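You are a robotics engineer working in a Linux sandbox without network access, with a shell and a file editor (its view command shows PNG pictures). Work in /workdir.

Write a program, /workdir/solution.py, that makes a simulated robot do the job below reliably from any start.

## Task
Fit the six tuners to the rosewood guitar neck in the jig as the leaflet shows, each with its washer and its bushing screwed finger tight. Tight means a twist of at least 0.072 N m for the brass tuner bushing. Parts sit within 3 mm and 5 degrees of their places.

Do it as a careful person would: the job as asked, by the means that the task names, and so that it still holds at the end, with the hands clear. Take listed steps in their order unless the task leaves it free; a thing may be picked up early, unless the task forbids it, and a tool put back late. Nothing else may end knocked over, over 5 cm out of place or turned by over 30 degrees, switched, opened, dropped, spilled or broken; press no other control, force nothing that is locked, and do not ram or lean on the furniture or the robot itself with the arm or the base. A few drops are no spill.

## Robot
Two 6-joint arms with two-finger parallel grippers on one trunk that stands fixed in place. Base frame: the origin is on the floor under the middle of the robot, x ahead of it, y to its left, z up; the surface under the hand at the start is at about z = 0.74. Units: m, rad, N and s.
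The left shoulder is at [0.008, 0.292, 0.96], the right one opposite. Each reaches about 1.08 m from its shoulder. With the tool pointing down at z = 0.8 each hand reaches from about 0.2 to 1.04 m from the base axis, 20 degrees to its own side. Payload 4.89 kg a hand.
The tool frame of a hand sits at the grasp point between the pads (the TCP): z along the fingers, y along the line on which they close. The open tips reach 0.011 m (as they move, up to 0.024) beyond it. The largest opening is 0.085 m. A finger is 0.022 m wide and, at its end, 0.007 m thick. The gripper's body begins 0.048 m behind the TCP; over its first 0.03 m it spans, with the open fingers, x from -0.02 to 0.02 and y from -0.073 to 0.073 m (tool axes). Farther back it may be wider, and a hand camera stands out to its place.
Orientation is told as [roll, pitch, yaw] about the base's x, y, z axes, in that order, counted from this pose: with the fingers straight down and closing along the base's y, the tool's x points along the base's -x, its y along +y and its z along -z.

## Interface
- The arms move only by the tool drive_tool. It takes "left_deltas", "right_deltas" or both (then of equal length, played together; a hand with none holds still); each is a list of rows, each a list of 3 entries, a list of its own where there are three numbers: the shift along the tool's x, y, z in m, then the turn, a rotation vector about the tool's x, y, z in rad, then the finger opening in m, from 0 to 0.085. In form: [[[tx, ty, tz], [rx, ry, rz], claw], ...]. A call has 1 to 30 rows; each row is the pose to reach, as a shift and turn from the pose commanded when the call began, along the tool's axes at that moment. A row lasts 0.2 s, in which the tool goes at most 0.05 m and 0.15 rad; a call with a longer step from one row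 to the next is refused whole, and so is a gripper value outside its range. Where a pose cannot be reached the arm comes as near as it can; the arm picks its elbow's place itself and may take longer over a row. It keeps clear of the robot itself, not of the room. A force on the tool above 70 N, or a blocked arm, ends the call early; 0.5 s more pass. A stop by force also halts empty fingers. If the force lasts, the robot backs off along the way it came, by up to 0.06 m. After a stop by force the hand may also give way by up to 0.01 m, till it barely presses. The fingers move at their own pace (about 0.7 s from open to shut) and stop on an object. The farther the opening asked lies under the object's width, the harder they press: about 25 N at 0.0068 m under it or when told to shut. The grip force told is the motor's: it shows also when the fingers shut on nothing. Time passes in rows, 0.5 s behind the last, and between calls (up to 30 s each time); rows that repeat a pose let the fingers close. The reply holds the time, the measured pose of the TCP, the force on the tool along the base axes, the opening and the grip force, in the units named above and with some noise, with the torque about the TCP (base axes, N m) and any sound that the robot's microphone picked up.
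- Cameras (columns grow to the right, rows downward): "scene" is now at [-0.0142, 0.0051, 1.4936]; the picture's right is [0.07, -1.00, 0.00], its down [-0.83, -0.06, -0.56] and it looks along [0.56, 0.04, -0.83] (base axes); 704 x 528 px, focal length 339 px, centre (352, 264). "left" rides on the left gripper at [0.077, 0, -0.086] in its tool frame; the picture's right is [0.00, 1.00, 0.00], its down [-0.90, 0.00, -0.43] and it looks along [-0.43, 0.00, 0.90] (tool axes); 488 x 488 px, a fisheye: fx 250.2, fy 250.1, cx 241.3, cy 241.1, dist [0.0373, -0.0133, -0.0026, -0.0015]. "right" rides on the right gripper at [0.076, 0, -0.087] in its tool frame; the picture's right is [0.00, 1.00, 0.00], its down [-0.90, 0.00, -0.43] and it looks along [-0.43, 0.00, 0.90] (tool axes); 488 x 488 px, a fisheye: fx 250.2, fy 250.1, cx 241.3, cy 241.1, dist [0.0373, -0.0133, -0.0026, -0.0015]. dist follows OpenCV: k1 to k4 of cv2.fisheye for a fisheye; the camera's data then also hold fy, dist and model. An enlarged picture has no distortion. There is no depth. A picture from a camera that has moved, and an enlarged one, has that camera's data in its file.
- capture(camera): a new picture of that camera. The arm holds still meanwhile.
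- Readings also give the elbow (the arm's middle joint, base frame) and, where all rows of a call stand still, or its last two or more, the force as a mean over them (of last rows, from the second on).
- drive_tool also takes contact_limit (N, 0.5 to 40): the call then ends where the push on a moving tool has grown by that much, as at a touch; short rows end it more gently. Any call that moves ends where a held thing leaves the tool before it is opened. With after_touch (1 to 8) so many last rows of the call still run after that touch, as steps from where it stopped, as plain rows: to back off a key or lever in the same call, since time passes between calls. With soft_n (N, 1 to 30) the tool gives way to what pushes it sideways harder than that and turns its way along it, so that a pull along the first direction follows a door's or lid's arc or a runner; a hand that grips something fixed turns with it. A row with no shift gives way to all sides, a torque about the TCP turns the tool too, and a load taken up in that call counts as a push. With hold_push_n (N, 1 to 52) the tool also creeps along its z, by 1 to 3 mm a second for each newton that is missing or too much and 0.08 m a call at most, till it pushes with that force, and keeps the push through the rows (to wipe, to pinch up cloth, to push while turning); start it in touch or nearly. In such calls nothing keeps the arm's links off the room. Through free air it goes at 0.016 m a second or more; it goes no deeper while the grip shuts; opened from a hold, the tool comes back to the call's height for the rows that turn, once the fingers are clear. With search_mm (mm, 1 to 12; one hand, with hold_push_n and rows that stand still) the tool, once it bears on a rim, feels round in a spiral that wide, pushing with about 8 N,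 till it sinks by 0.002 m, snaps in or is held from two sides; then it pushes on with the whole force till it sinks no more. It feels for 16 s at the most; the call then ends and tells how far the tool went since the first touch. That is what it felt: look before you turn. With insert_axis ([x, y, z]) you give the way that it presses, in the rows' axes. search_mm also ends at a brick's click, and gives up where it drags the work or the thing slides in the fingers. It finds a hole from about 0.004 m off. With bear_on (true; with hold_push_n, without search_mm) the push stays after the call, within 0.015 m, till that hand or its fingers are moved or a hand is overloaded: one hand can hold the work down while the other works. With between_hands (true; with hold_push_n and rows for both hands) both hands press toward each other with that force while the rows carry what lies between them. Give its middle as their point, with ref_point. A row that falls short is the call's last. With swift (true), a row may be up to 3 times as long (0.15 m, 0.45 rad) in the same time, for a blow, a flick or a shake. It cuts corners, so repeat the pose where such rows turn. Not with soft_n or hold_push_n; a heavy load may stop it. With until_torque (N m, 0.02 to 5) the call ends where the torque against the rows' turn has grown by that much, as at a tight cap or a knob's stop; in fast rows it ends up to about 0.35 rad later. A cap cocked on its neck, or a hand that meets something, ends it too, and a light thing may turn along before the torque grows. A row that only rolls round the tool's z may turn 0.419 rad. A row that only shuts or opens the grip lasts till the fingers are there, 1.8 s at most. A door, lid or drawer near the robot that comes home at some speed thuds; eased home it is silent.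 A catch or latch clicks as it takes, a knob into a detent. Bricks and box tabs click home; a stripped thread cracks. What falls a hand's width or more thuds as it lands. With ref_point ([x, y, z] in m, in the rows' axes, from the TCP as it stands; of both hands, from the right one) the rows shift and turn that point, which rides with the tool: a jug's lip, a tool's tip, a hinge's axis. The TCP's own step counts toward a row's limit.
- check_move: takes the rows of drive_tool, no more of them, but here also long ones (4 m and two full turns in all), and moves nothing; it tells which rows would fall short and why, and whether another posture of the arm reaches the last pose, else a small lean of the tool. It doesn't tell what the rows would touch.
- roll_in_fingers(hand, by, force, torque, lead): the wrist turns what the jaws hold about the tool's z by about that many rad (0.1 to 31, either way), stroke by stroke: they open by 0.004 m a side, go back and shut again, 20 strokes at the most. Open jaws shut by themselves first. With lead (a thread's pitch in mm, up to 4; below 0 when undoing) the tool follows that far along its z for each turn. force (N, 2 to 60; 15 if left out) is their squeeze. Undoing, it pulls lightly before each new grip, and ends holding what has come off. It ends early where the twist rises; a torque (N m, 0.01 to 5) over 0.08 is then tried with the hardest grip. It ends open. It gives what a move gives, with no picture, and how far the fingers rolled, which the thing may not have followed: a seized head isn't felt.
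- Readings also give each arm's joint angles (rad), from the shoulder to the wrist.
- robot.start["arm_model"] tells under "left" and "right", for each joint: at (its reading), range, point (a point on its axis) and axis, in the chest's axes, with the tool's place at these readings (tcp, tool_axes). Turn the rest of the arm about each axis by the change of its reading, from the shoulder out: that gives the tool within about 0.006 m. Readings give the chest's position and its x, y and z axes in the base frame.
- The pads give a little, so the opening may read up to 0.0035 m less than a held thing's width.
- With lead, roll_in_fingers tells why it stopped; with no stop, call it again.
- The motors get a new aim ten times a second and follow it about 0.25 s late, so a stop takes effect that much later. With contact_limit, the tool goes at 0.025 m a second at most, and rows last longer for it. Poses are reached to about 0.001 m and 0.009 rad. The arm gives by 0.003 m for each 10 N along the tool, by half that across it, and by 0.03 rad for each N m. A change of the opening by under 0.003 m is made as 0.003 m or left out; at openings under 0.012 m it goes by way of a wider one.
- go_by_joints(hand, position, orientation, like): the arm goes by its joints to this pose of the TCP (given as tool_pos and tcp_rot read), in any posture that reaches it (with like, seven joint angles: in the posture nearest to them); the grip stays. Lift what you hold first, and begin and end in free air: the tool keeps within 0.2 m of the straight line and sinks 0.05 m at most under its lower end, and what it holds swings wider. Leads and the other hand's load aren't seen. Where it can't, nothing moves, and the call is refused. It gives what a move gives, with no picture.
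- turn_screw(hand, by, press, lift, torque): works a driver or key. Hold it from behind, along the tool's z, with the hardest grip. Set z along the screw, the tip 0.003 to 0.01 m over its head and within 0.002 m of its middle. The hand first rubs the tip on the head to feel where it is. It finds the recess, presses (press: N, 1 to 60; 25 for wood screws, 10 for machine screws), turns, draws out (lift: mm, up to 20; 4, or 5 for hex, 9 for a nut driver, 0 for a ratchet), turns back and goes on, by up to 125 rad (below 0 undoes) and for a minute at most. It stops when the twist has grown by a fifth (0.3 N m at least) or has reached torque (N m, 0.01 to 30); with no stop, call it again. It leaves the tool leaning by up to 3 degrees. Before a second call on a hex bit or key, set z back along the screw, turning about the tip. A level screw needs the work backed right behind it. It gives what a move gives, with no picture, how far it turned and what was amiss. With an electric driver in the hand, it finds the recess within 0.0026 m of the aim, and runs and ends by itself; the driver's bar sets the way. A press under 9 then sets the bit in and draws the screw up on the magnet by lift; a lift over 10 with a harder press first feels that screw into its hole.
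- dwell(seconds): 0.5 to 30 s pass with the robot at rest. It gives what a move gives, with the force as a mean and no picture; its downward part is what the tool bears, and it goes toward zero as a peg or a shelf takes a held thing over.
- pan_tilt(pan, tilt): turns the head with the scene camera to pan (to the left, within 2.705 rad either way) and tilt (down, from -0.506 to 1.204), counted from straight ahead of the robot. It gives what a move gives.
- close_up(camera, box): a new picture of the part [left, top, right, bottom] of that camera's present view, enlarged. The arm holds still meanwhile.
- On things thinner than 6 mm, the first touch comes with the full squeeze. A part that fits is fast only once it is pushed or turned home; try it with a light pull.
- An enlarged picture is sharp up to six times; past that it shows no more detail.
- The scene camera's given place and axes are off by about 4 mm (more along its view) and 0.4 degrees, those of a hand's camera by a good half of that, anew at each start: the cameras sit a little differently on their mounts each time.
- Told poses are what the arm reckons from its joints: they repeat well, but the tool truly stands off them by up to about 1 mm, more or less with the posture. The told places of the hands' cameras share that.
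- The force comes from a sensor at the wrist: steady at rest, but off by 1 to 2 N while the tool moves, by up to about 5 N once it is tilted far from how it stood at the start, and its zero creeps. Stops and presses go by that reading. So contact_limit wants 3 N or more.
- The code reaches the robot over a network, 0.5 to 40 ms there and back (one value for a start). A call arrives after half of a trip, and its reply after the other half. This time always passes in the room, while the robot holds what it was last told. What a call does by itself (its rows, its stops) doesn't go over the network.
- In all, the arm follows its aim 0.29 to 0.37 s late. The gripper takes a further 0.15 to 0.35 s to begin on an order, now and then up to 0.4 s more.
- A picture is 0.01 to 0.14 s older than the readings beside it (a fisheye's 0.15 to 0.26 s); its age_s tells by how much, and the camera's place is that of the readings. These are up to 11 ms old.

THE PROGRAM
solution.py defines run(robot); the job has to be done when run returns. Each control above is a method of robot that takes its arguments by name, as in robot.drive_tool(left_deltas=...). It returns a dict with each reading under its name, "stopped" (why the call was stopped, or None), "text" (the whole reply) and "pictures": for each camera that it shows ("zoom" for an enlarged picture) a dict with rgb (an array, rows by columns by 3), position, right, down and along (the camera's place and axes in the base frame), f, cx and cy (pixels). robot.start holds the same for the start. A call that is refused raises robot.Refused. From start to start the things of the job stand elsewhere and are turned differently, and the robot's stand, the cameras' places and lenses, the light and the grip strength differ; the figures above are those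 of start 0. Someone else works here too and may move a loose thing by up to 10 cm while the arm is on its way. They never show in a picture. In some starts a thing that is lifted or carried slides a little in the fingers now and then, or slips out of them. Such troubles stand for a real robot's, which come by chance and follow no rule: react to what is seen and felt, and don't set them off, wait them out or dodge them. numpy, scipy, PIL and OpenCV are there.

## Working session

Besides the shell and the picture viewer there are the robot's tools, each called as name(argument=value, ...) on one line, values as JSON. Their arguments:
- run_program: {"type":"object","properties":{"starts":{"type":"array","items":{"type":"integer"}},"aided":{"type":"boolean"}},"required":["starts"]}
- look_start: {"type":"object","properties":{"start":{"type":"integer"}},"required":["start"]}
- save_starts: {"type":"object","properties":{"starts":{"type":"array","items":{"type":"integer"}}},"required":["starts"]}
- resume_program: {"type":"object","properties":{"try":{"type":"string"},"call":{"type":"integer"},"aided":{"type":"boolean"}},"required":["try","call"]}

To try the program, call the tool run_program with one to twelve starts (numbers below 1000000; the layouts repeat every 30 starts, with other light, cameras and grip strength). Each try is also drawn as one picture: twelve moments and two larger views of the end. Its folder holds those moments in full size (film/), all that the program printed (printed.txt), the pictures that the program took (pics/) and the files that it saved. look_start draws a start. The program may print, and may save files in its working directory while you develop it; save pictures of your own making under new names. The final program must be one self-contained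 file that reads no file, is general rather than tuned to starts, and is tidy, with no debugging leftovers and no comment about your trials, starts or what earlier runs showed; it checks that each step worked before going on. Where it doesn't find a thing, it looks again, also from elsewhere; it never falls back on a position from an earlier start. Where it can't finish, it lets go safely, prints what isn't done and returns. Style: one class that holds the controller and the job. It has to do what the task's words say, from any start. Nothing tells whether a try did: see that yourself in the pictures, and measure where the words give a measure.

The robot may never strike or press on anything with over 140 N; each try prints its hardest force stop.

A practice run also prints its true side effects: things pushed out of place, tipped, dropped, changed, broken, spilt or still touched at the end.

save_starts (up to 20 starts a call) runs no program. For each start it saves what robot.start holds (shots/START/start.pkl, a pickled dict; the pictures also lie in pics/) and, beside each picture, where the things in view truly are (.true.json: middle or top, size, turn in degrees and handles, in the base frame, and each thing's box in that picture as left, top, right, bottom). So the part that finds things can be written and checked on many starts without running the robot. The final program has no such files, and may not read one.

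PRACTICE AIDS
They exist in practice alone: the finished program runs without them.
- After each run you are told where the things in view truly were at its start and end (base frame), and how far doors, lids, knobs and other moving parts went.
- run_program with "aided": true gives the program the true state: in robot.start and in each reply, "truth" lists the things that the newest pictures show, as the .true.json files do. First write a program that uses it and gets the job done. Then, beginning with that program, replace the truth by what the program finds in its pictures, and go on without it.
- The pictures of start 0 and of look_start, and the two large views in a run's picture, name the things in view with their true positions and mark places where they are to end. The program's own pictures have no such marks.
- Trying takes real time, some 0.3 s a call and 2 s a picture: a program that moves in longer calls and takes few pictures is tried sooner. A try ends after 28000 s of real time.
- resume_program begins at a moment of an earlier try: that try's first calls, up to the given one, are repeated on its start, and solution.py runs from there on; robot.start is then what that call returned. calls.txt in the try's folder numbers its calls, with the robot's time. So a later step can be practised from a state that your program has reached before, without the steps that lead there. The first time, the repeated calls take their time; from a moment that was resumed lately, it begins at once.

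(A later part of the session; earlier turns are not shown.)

run_program(starts=[0,6,10,15,2,9,22,24,25,26,27,28], aided=true)

```text
start 0: the program ran to its end; ended at 285 s after 254 calls; force stops 0; side effects: none; picture: runs/033_start0/film.png
truly, at the start (base frame, m): rosewood guitar neck middle [0.614, -0.071, 0.783], turned -90.0 degrees; bass side tuner middle [0.599, 0.339, 0.768], turned -39.0 degrees; tuner washer middle [0.394, -0.05, 0.758], turned -90.0 degrees; bass side tuner middle [0.4, 0.371, 0.768], turned -179.0 degrees; tuner washer middle [0.394, -0.094, 0.758], turned -90.0 degrees; bass side tuner middle [0.408, 0.252, 0.768], turned 21.0 degrees; tuner washer middle [0.394, -0.138, 0.758], turned -90.0 degrees; treble side tuner middle [0.346, 0.239, 0.768], turned -103.0 degrees; tuner washer middle [0.394, -0.182, 0.758], turned -90.0 degrees; treble side tuner middle [0.346, 0.345, 0.768], turned 105.0 degrees; tuner washer middle [0.394, -0.226, 0.758], turned -90.0 degrees; treble side tuner middle [0.347, 0.396, 0.768], turned -92.0 degrees; tuner washer middle [0.394, -0.27, 0.758], turned -90.0 degrees; brass tuner bushing middle [0.394, 0.18, 0.755], turned 171.0 degrees; brass tuner bushing middle [0.421, -0.08, 0.755], turned 1.0 degrees; brass tuner bushing middle [0.372, 0.068, 0.755], turned -153.0 degrees
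truly, at the end (base frame, m): rosewood guitar neck middle [0.614, -0.071, 0.783], turned -90.0 degrees; bass side tuner middle [0.599, 0.339, 0.768], turned -39.0 degrees; tuner washer middle [0.347, 0.032, 0.75], turned 1.0 degrees; bass side tuner middle [0.4, 0.371, 0.768], turned -179.0 degrees; tuner washer middle [0.347, 0.0, 0.75], turned 10.0 degrees; bass side tuner middle [0.408, 0.252, 0.768], turned 21.0 degrees; tuner washer middle [0.381, 0.022, 0.75], turned -2.0 degrees; treble side tuner middle [0.346, 0.239, 0.768], turned -103.0 degrees; tuner washer middle [0.404, 0.048, 0.75], turned 0.0 degrees; treble side tuner middle [0.346, 0.345, 0.768], turned 105.0 degrees; tuner washer middle [0.368, -0.028, 0.75], turned -1.0 degrees; treble side tuner middle [0.347, 0.396, 0.768], turned -92.0 degrees; tuner washer middle [0.394, -0.27, 0.758], turned -90.0 degrees; brass tuner bushing middle [0.394, 0.18, 0.755], turned 171.0 degrees; brass tuner bushing middle [0.421, -0.08, 0.755], turned 1.0 degrees; brass tuner bushing middle [0.372, 0.068, 0.755], turned -153.0 degrees

start 6: the program crashed; ended at 217 s after 205 calls; force stops 0; side effects: none; picture: runs/033_start6/film.png
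truly, at the start (base frame, m): rosewood guitar neck middle [0.714, -0.021, 0.783], turned -90.0 degrees; bass side tuner middle [0.571, 0.381, 0.768], turned -41.0 degrees; tuner washer middle [0.494, 0.0, 0.758], turned -90.0 degrees; bass side tuner middle [0.693, 0.343, 0.768], turned -41.0 degrees; tuner washer middle [0.494, -0.044, 0.758], turned -90.0 degrees; bass side tuner middle [0.453, 0.41, 0.768], turned 135.0 degrees; tuner washer middle [0.494, -0.088, 0.758], turned -90.0 degrees; treble side tuner middle [0.634, 0.437, 0.768], turned -90.0 degrees; tuner washer middle [0.494, -0.132, 0.758], turned -90.0 degrees; treble side tuner middle [0.457, 0.316, 0.768], turned -38.0 degrees; tuner washer middle [0.494, -0.176, 0.758], turned -90.0 degrees; treble side tuner middle [0.705, 0.445, 0.768], turned -72.0 degrees; tuner washer middle [0.494, -0.22, 0.758], turned -90.0 degrees; brass tuner bushing middle [0.459, 0.265, 0.755], turned 178.0 degrees; brass tuner bushing middle [0.429, -0.007, 0.755], turned -12.0 degrees; brass tuner bushing middle [0.427, 0.047, 0.755], turned 73.0 degrees
truly, at the end (base frame, m): rosewood guitar neck middle [0.708, -0.019, 0.784], turned -90.0 degrees; bass side tuner middle [0.563, 0.382, 0.773], turned -41.0 degrees; tuner washer middle [0.446, 0.084, 0.757], turned 0.0 degrees; bass side tuner middle [0.685, 0.344, 0.77], turned -41.0 degrees; tuner washer middle [0.457, 0.054, 0.757], turned 0.0 degrees; bass side tuner middle [0.448, 0.41, 0.775], turned 136.0 degrees; tuner washer middle [0.443, 0.115, 0.748], turned 55.0 degrees; treble side tuner middle [0.626, 0.438, 0.771], turned -90.0 degrees; tuner washer middle [0.476, 0.094, 0.756], turned -3.0 degrees; treble side tuner middle [0.451, 0.316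, 0.775], turned -37.0 degrees; tuner washer middle [0.495, -0.175, 0.761], turned -90.0 degrees; treble side tuner middle [0.697, 0.446, 0.769], turned -72.0 degrees; tuner washer middle [0.495, -0.219, 0.761], turned -90.0 degrees; brass tuner bushing middle [0.458, 0.266, 0.762], turned 178.0 degrees; brass tuner bushing middle [0.424, -0.006, 0.763], turned 0.0 degrees; brass tuner bushing middle [0.405, 0.045, 0.746], turned -108.0 degrees
Traceback (most recent call last):
  File "solution.py", line 1464, in run
    try: _MAIN(job)
         ~~~~~^^^^^
  File "solution.py", line 1551, in _MAIN
    if round(job.robot.start['right_tool_pos'][0], 3) in WASH: flat(job)
                                                               ~~~~^^^^^
  File "solution.py", line 1509, in flat
    washer.axes = job.jig.axes
    ^^^^^^^^^^^
AttributeError: 'NoneType' object has no attribute 'axes' and no __dict__ for setting new attributes

start 10: the program ran to its end; ended at 289 s after 264 calls; force stops 0; side effects: none; picture: runs/033_start10/film.png
truly, at the start (base frame, m): rosewood guitar neck middle [0.564, -0.071, 0.783], turned -90.0 degrees; bass side tuner middle [0.304, 0.248, 0.768], turned 69.0 degrees; tuner washer middle [0.344, -0.05, 0.758], turned -90.0 degrees; bass side tuner middle [0.309, 0.376, 0.768], turned 63.0 degrees; tuner washer middle [0.344, -0.094, 0.758], turned -90.0 degrees; bass side tuner middle [0.566, 0.338, 0.768], turned 141.0 degrees; tuner washer middle [0.344, -0.138, 0.758], turned -90.0 degrees; treble side tuner middle [0.489, 0.282, 0.768], turned 90.0 degrees; tuner washer middle [0.344, -0.182, 0.758], turned -90.0 degrees; treble side tuner middle [0.303, 0.307, 0.768], turned 130.0 degrees; tuner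 washer middle [0.344, -0.226, 0.758], turned -90.0 degrees; treble side tuner middle [0.39, 0.394, 0.768], turned 117.0 degrees; tuner washer middle [0.344, -0.27, 0.758], turned -90.0 degrees; brass tuner bushing middle [0.369, 0.209, 0.755], turned 141.0 degrees; brass tuner bushing middle [0.315, -0.165, 0.755], turned 175.0 degrees; brass tuner bushing middle [0.305, -0.004, 0.755], turned -92.0 degrees
truly, at the end (base frame, m): rosewood guitar neck middle [0.564, -0.071, 0.783], turned -90.0 degrees; bass side tuner middle [0.305, 0.248, 0.771], turned 69.0 degrees; tuner washer middle [0.299, 0.012, 0.741], turned -2.0 degrees; bass side tuner middle [0.309, 0.376, 0.771], turned 63.0 degrees; tuner washer middle [0.307, 0.002, 0.753], turned -1.0 degrees; bass side tuner middle [0.567, 0.339, 0.768], turned 141.0 degrees; tuner washer middle [0.304, 0.067, 0.753], turned 0.0 degrees; treble side tuner middle [0.489, 0.282, 0.769], turned 90.0 degrees; tuner washer middle [0.329, 0.043, 0.753], turned -2.0 degrees; treble side tuner middle [0.304, 0.307, 0.771], turned 130.0 degrees; tuner washer middle [0.297, 0.032, 0.748], turned -21.0 degrees; treble side tuner middle [0.391, 0.395, 0.77], turned 117.0 degrees; tuner washer middle [0.344, -0.27, 0.76], turned -90.0 degrees; brass tuner bushing middle [0.37, 0.21, 0.757], turned 0.0 degrees; brass tuner bushing middle [0.316, -0.164, 0.758], turned 0.0 degrees; brass tuner bushing middle [0.318, -0.066, 0.758], turned 0.0 degrees

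start 15: the program ran to its end; ended at 297 s after 261 calls; force stops 0; side effects: none; picture: runs/033_start15/film.png
truly, at the start (base frame, m): rosewood guitar neck middle [0.564, -0.071, 0.783], turned -90.0 degrees; bass side tuner middle [0.338, 0.393, 0.768], turned 4.0 degrees; tuner washer middle [0.344, -0.05, 0.758], turned -90.0 degrees; bass side tuner middle [0.4, 0.395, 0.768], turned 47.0 degrees; tuner washer middle [0.344, -0.094, 0.758], turned -90.0 degrees; bass side tuner middle [0.312, 0.347, 0.768], turned 90.0 degrees; tuner washer middle [0.344, -0.138, 0.758], turned -90.0 degrees; treble side tuner middle [0.481, 0.287, 0.768], turned 27.0 degrees; tuner washer middle [0.344, -0.182, 0.758], turned -90.0 degrees; treble side tuner middle [0.402, 0.275, 0.768], turned -78.0 degrees; tuner washer middle [0.344, -0.226, 0.758], turned -90.0 degrees; treble side tuner middle [0.573, 0.303, 0.768], turned -42.0 degrees; tuner washer middle [0.344, -0.27, 0.758], turned -90.0 degrees; brass tuner bushing middle [0.274, 0.022, 0.755], turned -136.0 degrees; brass tuner bushing middle [0.309, 0.026, 0.755], turned 13.0 degrees; brass tuner bushing middle [0.274, -0.116, 0.755], turned 134.0 degrees
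truly, at the end (base frame, m): rosewood guitar neck middle [0.564, -0.07, 0.783], turned -90.0 degrees; bass side tuner middle [0.338, 0.394, 0.769], turned 4.0 degrees; tuner washer middle [0.296, 0.059, 0.751], turned 1.0 degrees; bass side tuner middle [0.4, 0.396, 0.769], turned 47.0 degrees; tuner washer middle [0.297, -0.004, 0.751], turned -3.0 degrees; bass side tuner middle [0.312, 0.348, 0.769], turned 90.0 degrees; tuner washer middle [0.331, 0.054, 0.751], turned 0.0 degrees; treble side tuner middle [0.481, 0.288, 0.768], turned 27.0 degrees; tuner washer middle [0.33, 0.006, 0.747], turned 0.0 degrees; treble side tuner middle [0.402, 0.276, 0.769], turned -78.0 degrees; tuner washer middle [0.351, 0.027, 0.751], turned -2.0 degrees; treble side tuner middle [0.573, 0.304, 0.768], turned -42.0 degrees; tuner washer middle [0.344, -0.269, 0.759], turned -90.0 degrees; brass tuner bushing middle [0.185, 0.02, 0.052], turned 80.0 degrees; brass tuner bushing middle [0.285, 0.007, 0.756], turned -75.0 degrees; brass tuner bushing middle [0.274, -0.115, 0.756], turned 5.0 degrees

start 2: the program ran to its end; ended at 996 s after 994 calls; force stops 1, the hardest at 70 N; side effects: none; picture: runs/033_start2/film.png
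truly, at the start (base frame, m): rosewood guitar neck middle [0.814, -0.021, 0.783], turned -90.0 degrees; bass side tuner middle [0.533, 0.289, 0.768], turned 145.0 degrees; tuner washer middle [0.594, 0.0, 0.758], turned -90.0 degrees; bass side tuner middle [0.545, 0.434, 0.768], turned -46.0 degrees; tuner washer middle [0.594, -0.044, 0.758], turned -90.0 degrees; bass side tuner middle [0.609, 0.319, 0.768], turned 29.0 degrees; tuner washer middle [0.594, -0.088, 0.758], turned -90.0 degrees; treble side tuner middle [0.674, 0.443, 0.768], turned 81.0 degrees; tuner washer middle [0.594, -0.132, 0.758], turned -90.0 degrees; treble side tuner middle [0.83, 0.33, 0.768], turned 37.0 degrees; tuner washer middle [0.594, -0.176, 0.758], turned -90.0 degrees; treble side tuner middle [0.828, 0.429, 0.768], turned -158.0 degrees; tuner washer middle [0.594, -0.22, 0.758], turned -90.0 degrees; brass tuner bushing middle [0.611, 0.266, 0.755], turned -32.0 degrees; brass tuner bushing middle [0.522, 0.137, 0.755], turned -157.0 degrees; brass tuner bushing middle [0.53, 0.048, 0.755], turned -9.0 degrees
truly, at the end (base frame, m): rosewood guitar neck middle [0.814, -0.021, 0.783], turned -90.0 degrees; bass side tuner middle [0.65, 0.201, 0.792], turned -90.0 degrees; tuner washer middle [0.594, 0.0, 0.758], turned -90.0 degrees; bass side tuner middle [0.65, 0.157, 0.792], turned -91.0 degrees; tuner washer middle [0.594, -0.044, 0.758], turned -90.0 degrees; bass side tuner middle [0.65, 0.246, 0.792], turned -90.0 degrees; tuner washer middle [0.594, -0.088, 0.758], turned -90.0 degrees; treble side tuner middle [0.723, 0.202, 0.792], turned -90.0 degrees; tuner washer middle [0.594, -0.132, 0.758], turned -90.0 degrees; treble side tuner middle [0.723,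 0.158, 0.792], turned -90.0 degrees; tuner washer middle [0.594, -0.176, 0.758], turned -90.0 degrees; treble side tuner middle [0.723, 0.246, 0.792], turned -90.0 degrees; tuner washer middle [0.594, -0.22, 0.758], turned -90.0 degrees; brass tuner bushing middle [0.611, 0.266, 0.755], turned -32.0 degrees; brass tuner bushing middle [0.522, 0.137, 0.755], turned -157.0 degrees; brass tuner bushing middle [0.53, 0.048, 0.755], turned -9.0 degrees
exp [89] the left arm was stopped on its way
fitted 0 [129]
dropped [159]
trouble [218] fit_tuner (1,) the left arm was stopped on its way
fitted 1 [285]
exp [373] no loose bass tuner is to be seen
trouble [404] fit_tuner (2,) the left arm was stopped on its way
fitted 2 [515]
dropped [545]
trouble [563] fit_tuner (3,) the left arm was stopped on its way
trouble [617] fit_tuner (3,) the left arm was stopped on its way
trouble [680] fit_tuner (3,) the treble tuner has moved
fitted 3 [783]
exp [810] the left arm was stopped on its way
fitted 4 [877]
exp [912] the left arm was stopped on its way
fitted 5 [994]

start 9: the program ran to its end; ended at 1290 s after 1340 calls; force stops 0; side effects: none; picture: runs/033_start9/film.png
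truly, at the start (base frame, m): rosewood guitar neck middle [0.514, -0.071, 0.783], turned -90.0 degrees; bass side tuner middle [0.525, 0.289, 0.768], turned -26.0 degrees; tuner washer middle [0.294, -0.05, 0.758], turned -90.0 degrees; bass side tuner middle [0.48, 0.354, 0.768], turned -74.0 degrees; tuner washer middle [0.294, -0.094, 0.758], turned -90.0 degrees; bass side tuner middle [0.346, 0.387, 0.768], turned 27.0 degrees; tuner washer middle [0.294, -0.138, 0.758], turned -90.0 degrees; treble side tuner middle [0.417, 0.333, 0.768], turned 88.0 degrees; tuner washer middle [0.294, -0.182, 0.758], turned -90.0 degrees; treble side tuner middle [0.251, 0.287, 0.768], turned 107.0 degrees; tuner washer middle [0.294, -0.226, 0.758], turned -90.0 degrees; treble side tuner middle [0.274, 0.232, 0.768], turned -71.0 degrees; tuner washer middle [0.294, -0.27, 0.758], turned -90.0 degrees; brass tuner bushing middle [0.258, 0.068, 0.755], turned -58.0 degrees; brass tuner bushing middle [0.231, 0.145, 0.755], turned 42.0 degrees; brass tuner bushing middle [0.247, 0.021, 0.755], turned -81.0 degrees
truly, at the end (base frame, m): rosewood guitar neck middle [0.514, -0.071, 0.783], turned -90.0 degrees; bass side tuner middle [0.351, 0.196, 0.792], turned -90.0 degrees; tuner washer middle [0.294, -0.05, 0.758], turned -90.0 degrees; bass side tuner middle [0.35, 0.152, 0.792], turned -90.0 degrees; tuner washer middle [0.294, -0.094, 0.758], turned -90.0 degrees; bass side tuner middle [0.351, 0.108, 0.792], turned -90.0 degrees; tuner washer middle [0.294, -0.138, 0.758], turned -90.0 degrees; treble side tuner middle [0.423, 0.151, 0.792], turned -90.0 degrees; tuner washer middle [0.294, -0.182, 0.758], turned -90.0 degrees; treble side tuner middle [0.299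, 0.204, 0.77], turned -178.0 degrees; tuner washer middle [0.294, -0.226, 0.758], turned -90.0 degrees; treble side tuner middle [0.423, 0.108, 0.792], turned -90.0 degrees; tuner washer middle [0.294, -0.27, 0.758], turned -90.0 degrees; brass tuner bushing middle [0.258, 0.068, 0.755], turned -58.0 degrees; brass tuner bushing middle [0.231, 0.145, 0.755], turned 42.0 degrees; brass tuner bushing middle [0.247, 0.021, 0.755], turned -82.0 degrees
dropped [94]
fitted 0 [132]
dropped [182]
fitted 1 [258]
dropped [309]
fitted 2 [348]
dropped [382]
trouble [407] fit_tuner (3,) the left arm was stopped on its way
fitted 3 [479]
dropped [517]
trouble [532] fit_tuner (4,) the toppled tuner0 has moved
trouble [590] fit_tuner (4,) the fingers do not hold the part
trouble [638] fit_tuner (4,) the toppled tuner4 has moved
fitted 4 [791]
exp [853] no loose treble tuner is to be seen
trouble [875] fit_tuner (5,) the toppled tuner4 has moved
trouble [983] fit_tuner (5,) the toppled tuner4 has moved
trouble [1074] fit_tuner (5,) no loose treble tuner is to be seen
trouble [1183] fit_tuner (5,) no loose treble tuner is to be seen
trouble [1251] fit_tuner (5,) the toppled tuner4 has moved
trouble [1339] fit_tuner (5,) the toppled tuner4 has moved
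FAILED 5 the toppled tuner4 has moved

start 22: the program ran to its end; ended at 930 s after 844 calls; force stops 0; side effects: none; picture: runs/033_start22/film.png
truly, at the start (base frame, m): rosewood guitar neck middle [0.514, -0.071, 0.783], turned -90.0 degrees; bass side tuner middle [0.416, 0.292, 0.768], turned -23.0 degrees; tuner washer middle [0.294, -0.05, 0.758], turned -90.0 degrees; bass side tuner middle [0.249, 0.339, 0.768], turned -113.0 degrees; tuner washer middle [0.294, -0.094, 0.758], turned -90.0 degrees; bass side tuner middle [0.479, 0.303, 0.768], turned -107.0 degrees; tuner washer middle [0.294, -0.138, 0.758], turned -90.0 degrees; treble side tuner middle [0.539, 0.29, 0.768], turned 0.0 degrees; tuner washer middle [0.294, -0.182, 0.758], turned -90.0 degrees; treble side tuner middle [0.258, 0.393, 0.768], turned -50.0 degrees; tuner washer middle [0.294, -0.226, 0.758], turned -90.0 degrees; treble side tuner middle [0.395, 0.361, 0.768], turned 12.0 degrees; tuner washer middle [0.294, -0.27, 0.758], turned -90.0 degrees; brass tuner bushing middle [0.257, -0.006, 0.755], turned 79.0 degrees; brass tuner bushing middle [0.278, 0.084, 0.755], turned -9.0 degrees; brass tuner bushing middle [0.235, -0.164, 0.755], turned 68.0 degrees
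truly, at the end (base frame, m): rosewood guitar neck middle [0.514, -0.071, 0.783], turned -90.0 degrees; bass side tuner middle [0.351, 0.152, 0.792], turned -90.0 degrees; tuner washer middle [0.294, -0.05, 0.758], turned -90.0 degrees; bass side tuner middle [0.35, 0.108, 0.792], turned -90.0 degrees; tuner washer middle [0.294, -0.094, 0.758], turned -90.0 degrees; bass side tuner middle [0.351, 0.195, 0.792], turned -90.0 degrees; tuner washer middle [0.294, -0.138, 0.758], turned -90.0 degrees; treble side tuner middle [0.423, 0.196, 0.792], turned -90.0 degrees; tuner washer middle [0.294, -0.182, 0.758], turned -90.0 degrees; treble side tuner middle [0.423, 0.108, 0.792], turned -90.0 degrees; tuner washer middle [0.294, -0.226, 0.758], turned -90.0 degrees; treble side tuner middle [0.423, 0.152, 0.792], turned -90.0 degrees; tuner washer middle [0.294, -0.27, 0.758], turned -90.0 degrees; brass tuner bushing middle [0.257, -0.006, 0.755], turned 81.0 degrees; brass tuner bushing middle [0.278, 0.084, 0.755], turned -9.0 degrees; brass tuner bushing middle [0.235, -0.164, 0.755], turned 68.0 degrees
dropped [93]
fitted 0 [132]
dropped [167]
trouble [189] fit_tuner (1,) the fingers do not hold the part
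fitted 1 [287]
dropped [325]
trouble [379] fit_tuner (2,) the left arm was stopped on its way
trouble [458] fit_tuner (2,) the left arm was stopped on its way
fitted 2 [543]
dropped [578]
fitted 3 [648]
exp [685] the left arm was stopped on its way
fitted 4 [727]
dropped [771]
fitted 5 [844]

start 24: the program ran to its end; ended at 1629 s after 1844 calls; force stops 0; side effects: none; picture: runs/033_start24/film.png
truly, at the start (base frame, m): rosewood guitar neck middle [0.514, -0.071, 0.783], turned -90.0 degrees; bass side tuner middle [0.521, 0.374, 0.768], turned 33.0 degrees; tuner washer middle [0.294, -0.05, 0.758], turned -90.0 degrees; bass side tuner middle [0.371, 0.295, 0.768], turned 2.0 degrees; tuner washer middle [0.294, -0.094, 0.758], turned -90.0 degrees; bass side tuner middle [0.247, 0.359, 0.768], turned -114.0 degrees; tuner washer middle [0.294, -0.138, 0.758], turned -90.0 degrees; treble side tuner middle [0.469, 0.397, 0.768], turned 4.0 degrees; tuner washer middle [0.294, -0.182, 0.758], turned -90.0 degrees; treble side tuner middle [0.437, 0.321, 0.768], turned 147.0 degrees; tuner washer middle [0.294, -0.226, 0.758], turned -90.0 degrees; treble side tuner middle [0.242, 0.307, 0.768], turned 68.0 degrees; tuner washer middle [0.294, -0.27, 0.758], turned -90.0 degrees; brass tuner bushing middle [0.233, -0.088, 0.755], turned 31.0 degrees; brass tuner bushing middle [0.265, 0.038, 0.755], turned -99.0 degrees; brass tuner bushing middle [0.249, -0.138, 0.756], turned -90.0 degrees
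truly, at the end (base frame, m): rosewood guitar neck middle [0.514, -0.071, 0.783], turned -90.0 degrees; bass side tuner middle [0.35, 0.152, 0.792], turned -91.0 degrees; tuner washer middle [0.294, -0.05, 0.758], turned -90.0 degrees; bass side tuner middle [0.393, 0.333, 0.768], turned 89.0 degrees; tuner washer middle [0.294, -0.094, 0.758], turned -90.0 degrees; bass side tuner middle [0.35, 0.108, 0.792], turned -90.0 degrees; tuner washer middle [0.294, -0.138, 0.758], turned -90.0 degrees; treble side tuner middle [0.423, 0.108, 0.792], turned -89.0 degrees; tuner washer middle [0.294, -0.182, 0.758], turned -90.0 degrees; treble side tuner middle [0.379, 0.253, 0.756], turned 99.0 degrees; tuner washer middle [0.294, -0.226, 0.758], turned -90.0 degrees; treble side tuner middle [0.423, 0.151, 0.792], turned -90.0 degrees; tuner washer middle [0.294, -0.27, 0.758], turned -90.0 degrees; brass tuner bushing middle [0.233, -0.088, 0.755], turned 31.0 degrees; brass tuner bushing middle [0.265, 0.038, 0.755], turned -99.0 degrees; brass tuner bushing middle [0.249, -0.138, 0.756], turned -90.0 degrees
dropped [93]
fitted 0 [133]
dropped [168]
trouble [183] fit_tuner (1,) the toppled tuner0 has moved
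trouble [227] fit_tuner (1,) the toppled tuner0 has moved
trouble [273] fit_tuner (1,) the toppled tuner0 has moved
trouble [327] fit_tuner (1,) the toppled tuner0 has moved
fitted 1 [443]
exp [541] no loose bass tuner is to be seen
trouble [561] fit_tuner (2,) the toppled tuner0 has moved
trouble [607] fit_tuner (2,) the toppled tuner0 has moved
trouble [645] fit_tuner (2,) the toppled tuner0 has moved
trouble [703] fit_tuner (2,) the toppled tuner0 has moved
trouble [763] fit_tuner (2,) the toppled tuner0 has moved
trouble [817] fit_tuner (2,) the toppled tuner0 has moved
FAILED 2 the toppled tuner0 has moved
dropped [852]
fitted 3 [923]
dropped [957]
fitted 4 [995]
dropped [1040]
trouble [1065] fit_tuner (5,) the toppled tuner0 has moved
trouble [1113] fit_tuner (5,) the fingers do not hold the part
trouble [1262] fit_tuner (5,) the toppled tuner3 has moved
trouble [1314] fit_tuner (5,) the fingers do not hold the part
trouble [1463] fit_tuner (5,) no loose treble tuner is to be seen
trouble [1592] fit_tuner (5,) no loose treble tuner is to be seen
trouble [1727] fit_tuner (5,) no loose treble tuner is to be seen
trouble [1843] fit_tuner (5,) the toppled tuner3 has moved
FAILED 5 the toppled tuner3 has moved

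start 25: the program ran to its end; ended at 1668 s after 1955 calls; force stops 0; side effects: none; picture: runs/033_start25/film.png
truly, at the start (base frame, m): rosewood guitar neck middle [0.564, -0.021, 0.783], turned -90.0 degrees; bass side tuner middle [0.551, 0.319, 0.768], turned -81.0 degrees; tuner washer middle [0.344, 0.0, 0.758], turned -90.0 degrees; bass side tuner middle [0.344, 0.396, 0.768], turned 11.0 degrees; tuner washer middle [0.344, -0.044, 0.758], turned -90.0 degrees; bass side tuner middle [0.396, 0.346, 0.768], turned -89.0 degrees; tuner washer middle [0.344, -0.088, 0.758], turned -90.0 degrees; treble side tuner middle [0.469, 0.338, 0.768], turned -112.0 degrees; tuner washer middle [0.344, -0.132, 0.758], turned -90.0 degrees; treble side tuner middle [0.297, 0.34, 0.768], turned 115.0 degrees; tuner washer middle [0.344, -0.176, 0.758], turned -90.0 degrees; treble side tuner middle [0.551, 0.442, 0.768], turned -105.0 degrees; tuner washer middle [0.344, -0.22, 0.758], turned -90.0 degrees; brass tuner bushing middle [0.302, 0.025, 0.755], turned 69.0 degrees; brass tuner bushing middle [0.254, 0.093, 0.746], turned -118.0 degrees; brass tuner bushing middle [0.31, 0.057, 0.755], turned 129.0 degrees
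truly, at the end (base frame, m): rosewood guitar neck middle [0.564, -0.021, 0.783], turned -90.0 degrees; bass side tuner middle [0.4, 0.201, 0.792], turned -90.0 degrees; tuner washer middle [0.344, 0.0, 0.758], turned -90.0 degrees; bass side tuner middle [0.4, 0.158, 0.792], turned -91.0 degrees; tuner washer middle [0.344, -0.044, 0.758], turned -90.0 degrees; bass side tuner middle [0.388, 0.395, 0.756], turned 44.0 degrees; tuner washer middle [0.344, -0.088, 0.758], turned -90.0 degrees; treble side tuner middle [0.473, 0.201, 0.792], turned -90.0 degrees; tuner washer middle [0.344, -0.132, 0.758], turned -90.0 degrees; treble side tuner middle [0.473, 0.158, 0.792], turned -90.0 degrees; tuner washer middle [0.344, -0.176, 0.758], turned -90.0 degrees; treble side tuner middle [0.513, 0.321, 0.756], turned 118.0 degrees; tuner washer middle [0.344, -0.22, 0.758], turned -90.0 degrees; brass tuner bushing middle [0.302, 0.025, 0.755], turned 70.0 degrees; brass tuner bushing middle [0.254, 0.093, 0.746], turned -118.0 degrees; brass tuner bushing middle [0.31, 0.057, 0.755], turned 129.0 degrees
dropped [92]
fitted 0 [141]
dropped [191]
fitted 1 [267]
exp [365] no loose bass tuner is to be seen
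trouble [460] fit_tuner (2,) the toppled tuner1 has moved
trouble [589] fit_tuner (2,) the toppled tuner1 has moved
trouble [741] fit_tuner (2,) no loose bass tuner is to be seen
trouble [863] fit_tuner (2,) no loose bass tuner is to be seen
trouble [995] fit_tuner (2,) no loose bass tuner is to be seen
trouble [1129] fit_tuner (2,) no loose bass tuner is to be seen
FAILED 2 no loose bass tuner is to be seen
dropped [1175]
fitted 3 [1214]
exp [1244] the left arm was stopped on its way
fitted 4 [1300]
dropped [1338]
trouble [1426] fit_tuner (5,) the toppled tuner1 has moved
trouble [1538] fit_tuner (5,) no loose treble tuner is to be seen
trouble [1649] fit_tuner (5,) no loose treble tuner is to be seen
trouble [1746] fit_tuner (5,) no loose treble tuner is to be seen
trouble [1850] fit_tuner (5,) no loose treble tuner is to be seen
trouble [1955] fit_tuner (5,) no loose treble tuner is to be seen
FAILED 5 no loose treble tuner is to be seen

start 26: the program ran to its end; ended at 891 s after 839 calls; force stops 0; side effects: none; picture: runs/033_start26/film.png
truly, at the start (base frame, m): rosewood guitar neck middle [0.514, -0.071, 0.783], turned -90.0 degrees; bass side tuner middle [0.456, 0.296, 0.768], turned -18.0 degrees; tuner washer middle [0.294, -0.05, 0.758], turned -90.0 degrees; bass side tuner middle [0.237, 0.282, 0.768], turned -136.0 degrees; tuner washer middle [0.294, -0.094, 0.758], turned -90.0 degrees; bass side tuner middle [0.304, 0.294, 0.768], turned 149.0 degrees; tuner washer middle [0.294, -0.138, 0.758], turned -90.0 degrees; treble side tuner middle [0.377, 0.273, 0.768], turned -19.0 degrees; tuner washer middle [0.294, -0.182, 0.758], turned -90.0 degrees; treble side tuner middle [0.271, 0.354, 0.768], turned 0.0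 degrees; tuner washer middle [0.294, -0.226, 0.758], turned -90.0 degrees; treble side tuner middle [0.404, 0.334, 0.768], turned 4.0 degrees; tuner washer middle [0.294, -0.27, 0.758], turned -90.0 degrees; brass tuner bushing middle [0.249, 0.113, 0.755], turned 8.0 degrees; brass tuner bushing middle [0.255, 0.05, 0.755], turned -85.0 degrees; brass tuner bushing middle [0.249, -0.082, 0.755], turned 176.0 degrees
truly, at the end (base frame, m): rosewood guitar neck middle [0.514, -0.073, 0.783], turned -90.0 degrees; bass side tuner middle [0.35, 0.152, 0.792], turned -90.0 degrees; tuner washer middle [0.294, -0.05, 0.758], turned -90.0 degrees; bass side tuner middle [0.35, 0.195, 0.792], turned -90.0 degrees; tuner washer middle [0.294, -0.094, 0.758], turned -90.0 degrees; bass side tuner middle [0.35, 0.108, 0.792], turned -90.0 degrees; tuner washer middle [0.294, -0.138, 0.758], turned -90.0 degrees; treble side tuner middle [0.423, 0.152, 0.792], turned -90.0 degrees; tuner washer middle [0.294, -0.182, 0.758], turned -90.0 degrees; treble side tuner middle [0.423, 0.196, 0.792], turned -90.0 degrees; tuner washer middle [0.294, -0.226, 0.758], turned -90.0 degrees; treble side tuner middle [0.423, 0.107, 0.792], turned -90.0 degrees; tuner washer middle [0.294, -0.27, 0.758], turned -90.0 degrees; brass tuner bushing middle [0.249, 0.113, 0.755], turned 7.0 degrees; brass tuner bushing middle [0.255, 0.05, 0.755], turned -97.0 degrees; brass tuner bushing middle [0.249, -0.082, 0.755], turned 176.0 degrees
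dropped [93]
fitted 0 [168]
dropped [202]
trouble [229] fit_tuner (1,) the left arm was stopped on its way
fitted 1 [324]
exp [420] no loose bass tuner is to be seen
fitted 2 [525]
dropped [555]
fitted 3 [628]
dropped [662]
fitted 4 [733]
dropped [767]
fitted 5 [839]

start 27: the program ran to its end; ended at 1086 s after 1041 calls; force stops 0; side effects: none; picture: runs/033_start27/film.png
truly, at the start (base frame, m): rosewood guitar neck middle [0.714, -0.021, 0.783], turned -90.0 degrees; bass side tuner middle [0.578, 0.384, 0.768], turned 43.0 degrees; tuner washer middle [0.494, 0.0, 0.758], turned -90.0 degrees; bass side tuner middle [0.67, 0.448, 0.768], turned 147.0 degrees; tuner washer middle [0.494, -0.044, 0.758], turned -90.0 degrees; bass side tuner middle [0.463, 0.419, 0.768], turned -145.0 degrees; tuner washer middle [0.494, -0.088, 0.758], turned -90.0 degrees; treble side tuner middle [0.434, 0.36, 0.768], turned 172.0 degrees; tuner washer middle [0.494, -0.132, 0.758], turned -90.0 degrees; treble side tuner middle [0.661, 0.378, 0.768], turned 14.0 degrees; tuner washer middle [0.494, -0.176, 0.758], turned -90.0 degrees; treble side tuner middle [0.731, 0.391, 0.768], turned -81.0 degrees; tuner washer middle [0.494, -0.22, 0.758], turned -90.0 degrees; brass tuner bushing middle [0.489, 0.058, 0.755], turned -12.0 degrees; brass tuner bushing middle [0.461, 0.16, 0.755], turned 13.0 degrees; brass tuner bushing middle [0.427, 0.215, 0.755], turned -167.0 degrees
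truly, at the end (base frame, m): rosewood guitar neck middle [0.714, -0.021, 0.783], turned -90.0 degrees; bass side tuner middle [0.551, 0.158, 0.792], turned -90.0 degrees; tuner washer middle [0.494, 0.0, 0.758], turned -90.0 degrees; bass side tuner middle [0.551, 0.245, 0.792], turned -88.0 degrees; tuner washer middle [0.494, -0.044, 0.758], turned -90.0 degrees; bass side tuner middle [0.551, 0.201, 0.792], turned -90.0 degrees; tuner washer middle [0.494, -0.088, 0.758], turned -90.0 degrees; treble side tuner middle [0.623, 0.158, 0.792], turned -90.0 degrees; tuner washer middle [0.494, -0.132, 0.758], turned -90.0 degrees; treble side tuner middle [0.433, 0.319, 0.77], turned -104.0 degrees; tuner washer middle [0.494, -0.176, 0.758], turned -90.0 degrees; treble side tuner middle [0.623, 0.202, 0.792], turned -90.0 degrees; tuner washer middle [0.494, -0.22, 0.758], turned -90.0 degrees; brass tuner bushing middle [0.489, 0.058, 0.755], turned -12.0 degrees; brass tuner bushing middle [0.461, 0.16, 0.755], turned 13.0 degrees; brass tuner bushing middle [0.427, 0.215, 0.755], turned -167.0 degrees
exp [78] the bass tuner has moved
fitted 0 [120]
dropped [154]
fitted 1 [228]
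dropped [267]
trouble [290] fit_tuner (2,) the left arm was stopped on its way
fitted 2 [387]
dropped [418]
fitted 3 [497]
dropped [536]
trouble [558] fit_tuner (4,) the left arm was stopped on its way
fitted 4 [630]
dropped [677]
trouble [692] fit_tuner (5,) the toppled tuner4 has moved
trouble [742] fit_tuner (5,) the toppled tuner4 has moved
trouble [806] fit_tuner (5,) the toppled tuner4 has moved
trouble [892] fit_tuner (5,) the toppled tuner4 has moved
trouble [960] fit_tuner (5,) the toppled tuner4 has moved
trouble [1040] fit_tuner (5,) the toppled tuner4 has moved
FAILED 5 the toppled tuner4 has moved

start 28: the program ran to its end; ended at 995 s after 857 calls; force stops 0; side effects: none; picture: runs/033_start28/film.png
truly, at the start (base frame, m): rosewood guitar neck middle [0.514, -0.071, 0.783], turned -90.0 degrees; bass side tuner middle [0.449, 0.275, 0.768], turned 34.0 degrees; tuner washer middle [0.294, -0.05, 0.758], turned -90.0 degrees; bass side tuner middle [0.474, 0.384, 0.768], turned -19.0 degrees; tuner washer middle [0.294, -0.094, 0.758], turned -90.0 degrees; bass side tuner middle [0.353, 0.328, 0.768], turned 163.0 degrees; tuner washer middle [0.294, -0.138, 0.758], turned -90.0 degrees; treble side tuner middle [0.256, 0.272, 0.768], turned -85.0 degrees; tuner washer middle [0.294, -0.182, 0.758], turned -90.0 degrees; treble side tuner middle [0.236, 0.337, 0.768], turned -174.0 degrees; tuner washer middle [0.294, -0.226, 0.758], turned -90.0 degrees; treble side tuner middle [0.526, 0.313, 0.768], turned -62.0 degrees; tuner washer middle [0.294, -0.27, 0.758], turned -90.0 degrees; brass tuner bushing middle [0.258, 0.08, 0.755], turned 4.0 degrees; brass tuner bushing middle [0.294, 0.089, 0.755], turned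 35.0 degrees; brass tuner bushing middle [0.228, -0.107, 0.755], turned -3.0 degrees
truly, at the end (base frame, m): rosewood guitar neck middle [0.514, -0.071, 0.783], turned -90.0 degrees; bass side tuner middle [0.35, 0.195, 0.792], turned -90.0 degrees; tuner washer middle [0.294, -0.05, 0.758], turned -90.0 degrees; bass side tuner middle [0.35, 0.152, 0.792], turned -90.0 degrees; tuner washer middle [0.294, -0.094, 0.758], turned -90.0 degrees; bass side tuner middle [0.351, 0.108, 0.792], turned -90.0 degrees; tuner washer middle [0.294, -0.138, 0.758], turned -90.0 degrees; treble side tuner middle [0.423, 0.108, 0.792], turned -89.0 degrees; tuner washer middle [0.294, -0.182, 0.758], turned -90.0 degrees; treble side tuner middle [0.423, 0.151, 0.792], turned -90.0 degrees; tuner washer middle [0.294, -0.226, 0.758], turned -90.0 degrees; treble side tuner middle [0.423, 0.195, 0.792], turned -90.0 degrees; tuner washer middle [0.294, -0.27, 0.758], turned -90.0 degrees; brass tuner bushing middle [0.258, 0.08, 0.755], turned 4.0 degrees; brass tuner bushing middle [0.294, 0.089, 0.755], turned 37.0 degrees; brass tuner bushing middle [0.228, -0.107, 0.755], turned -3.0 degrees
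dropped [93]
trouble [119] fit_tuner (0,) the left arm was stopped on its way
fitted 0 [266]
dropped [323]
fitted 1 [395]
dropped [445]
fitted 2 [519]
dropped [553]
fitted 3 [629]
dropped [663]
fitted 4 [734]
dropped [784]
fitted 5 [857]
```

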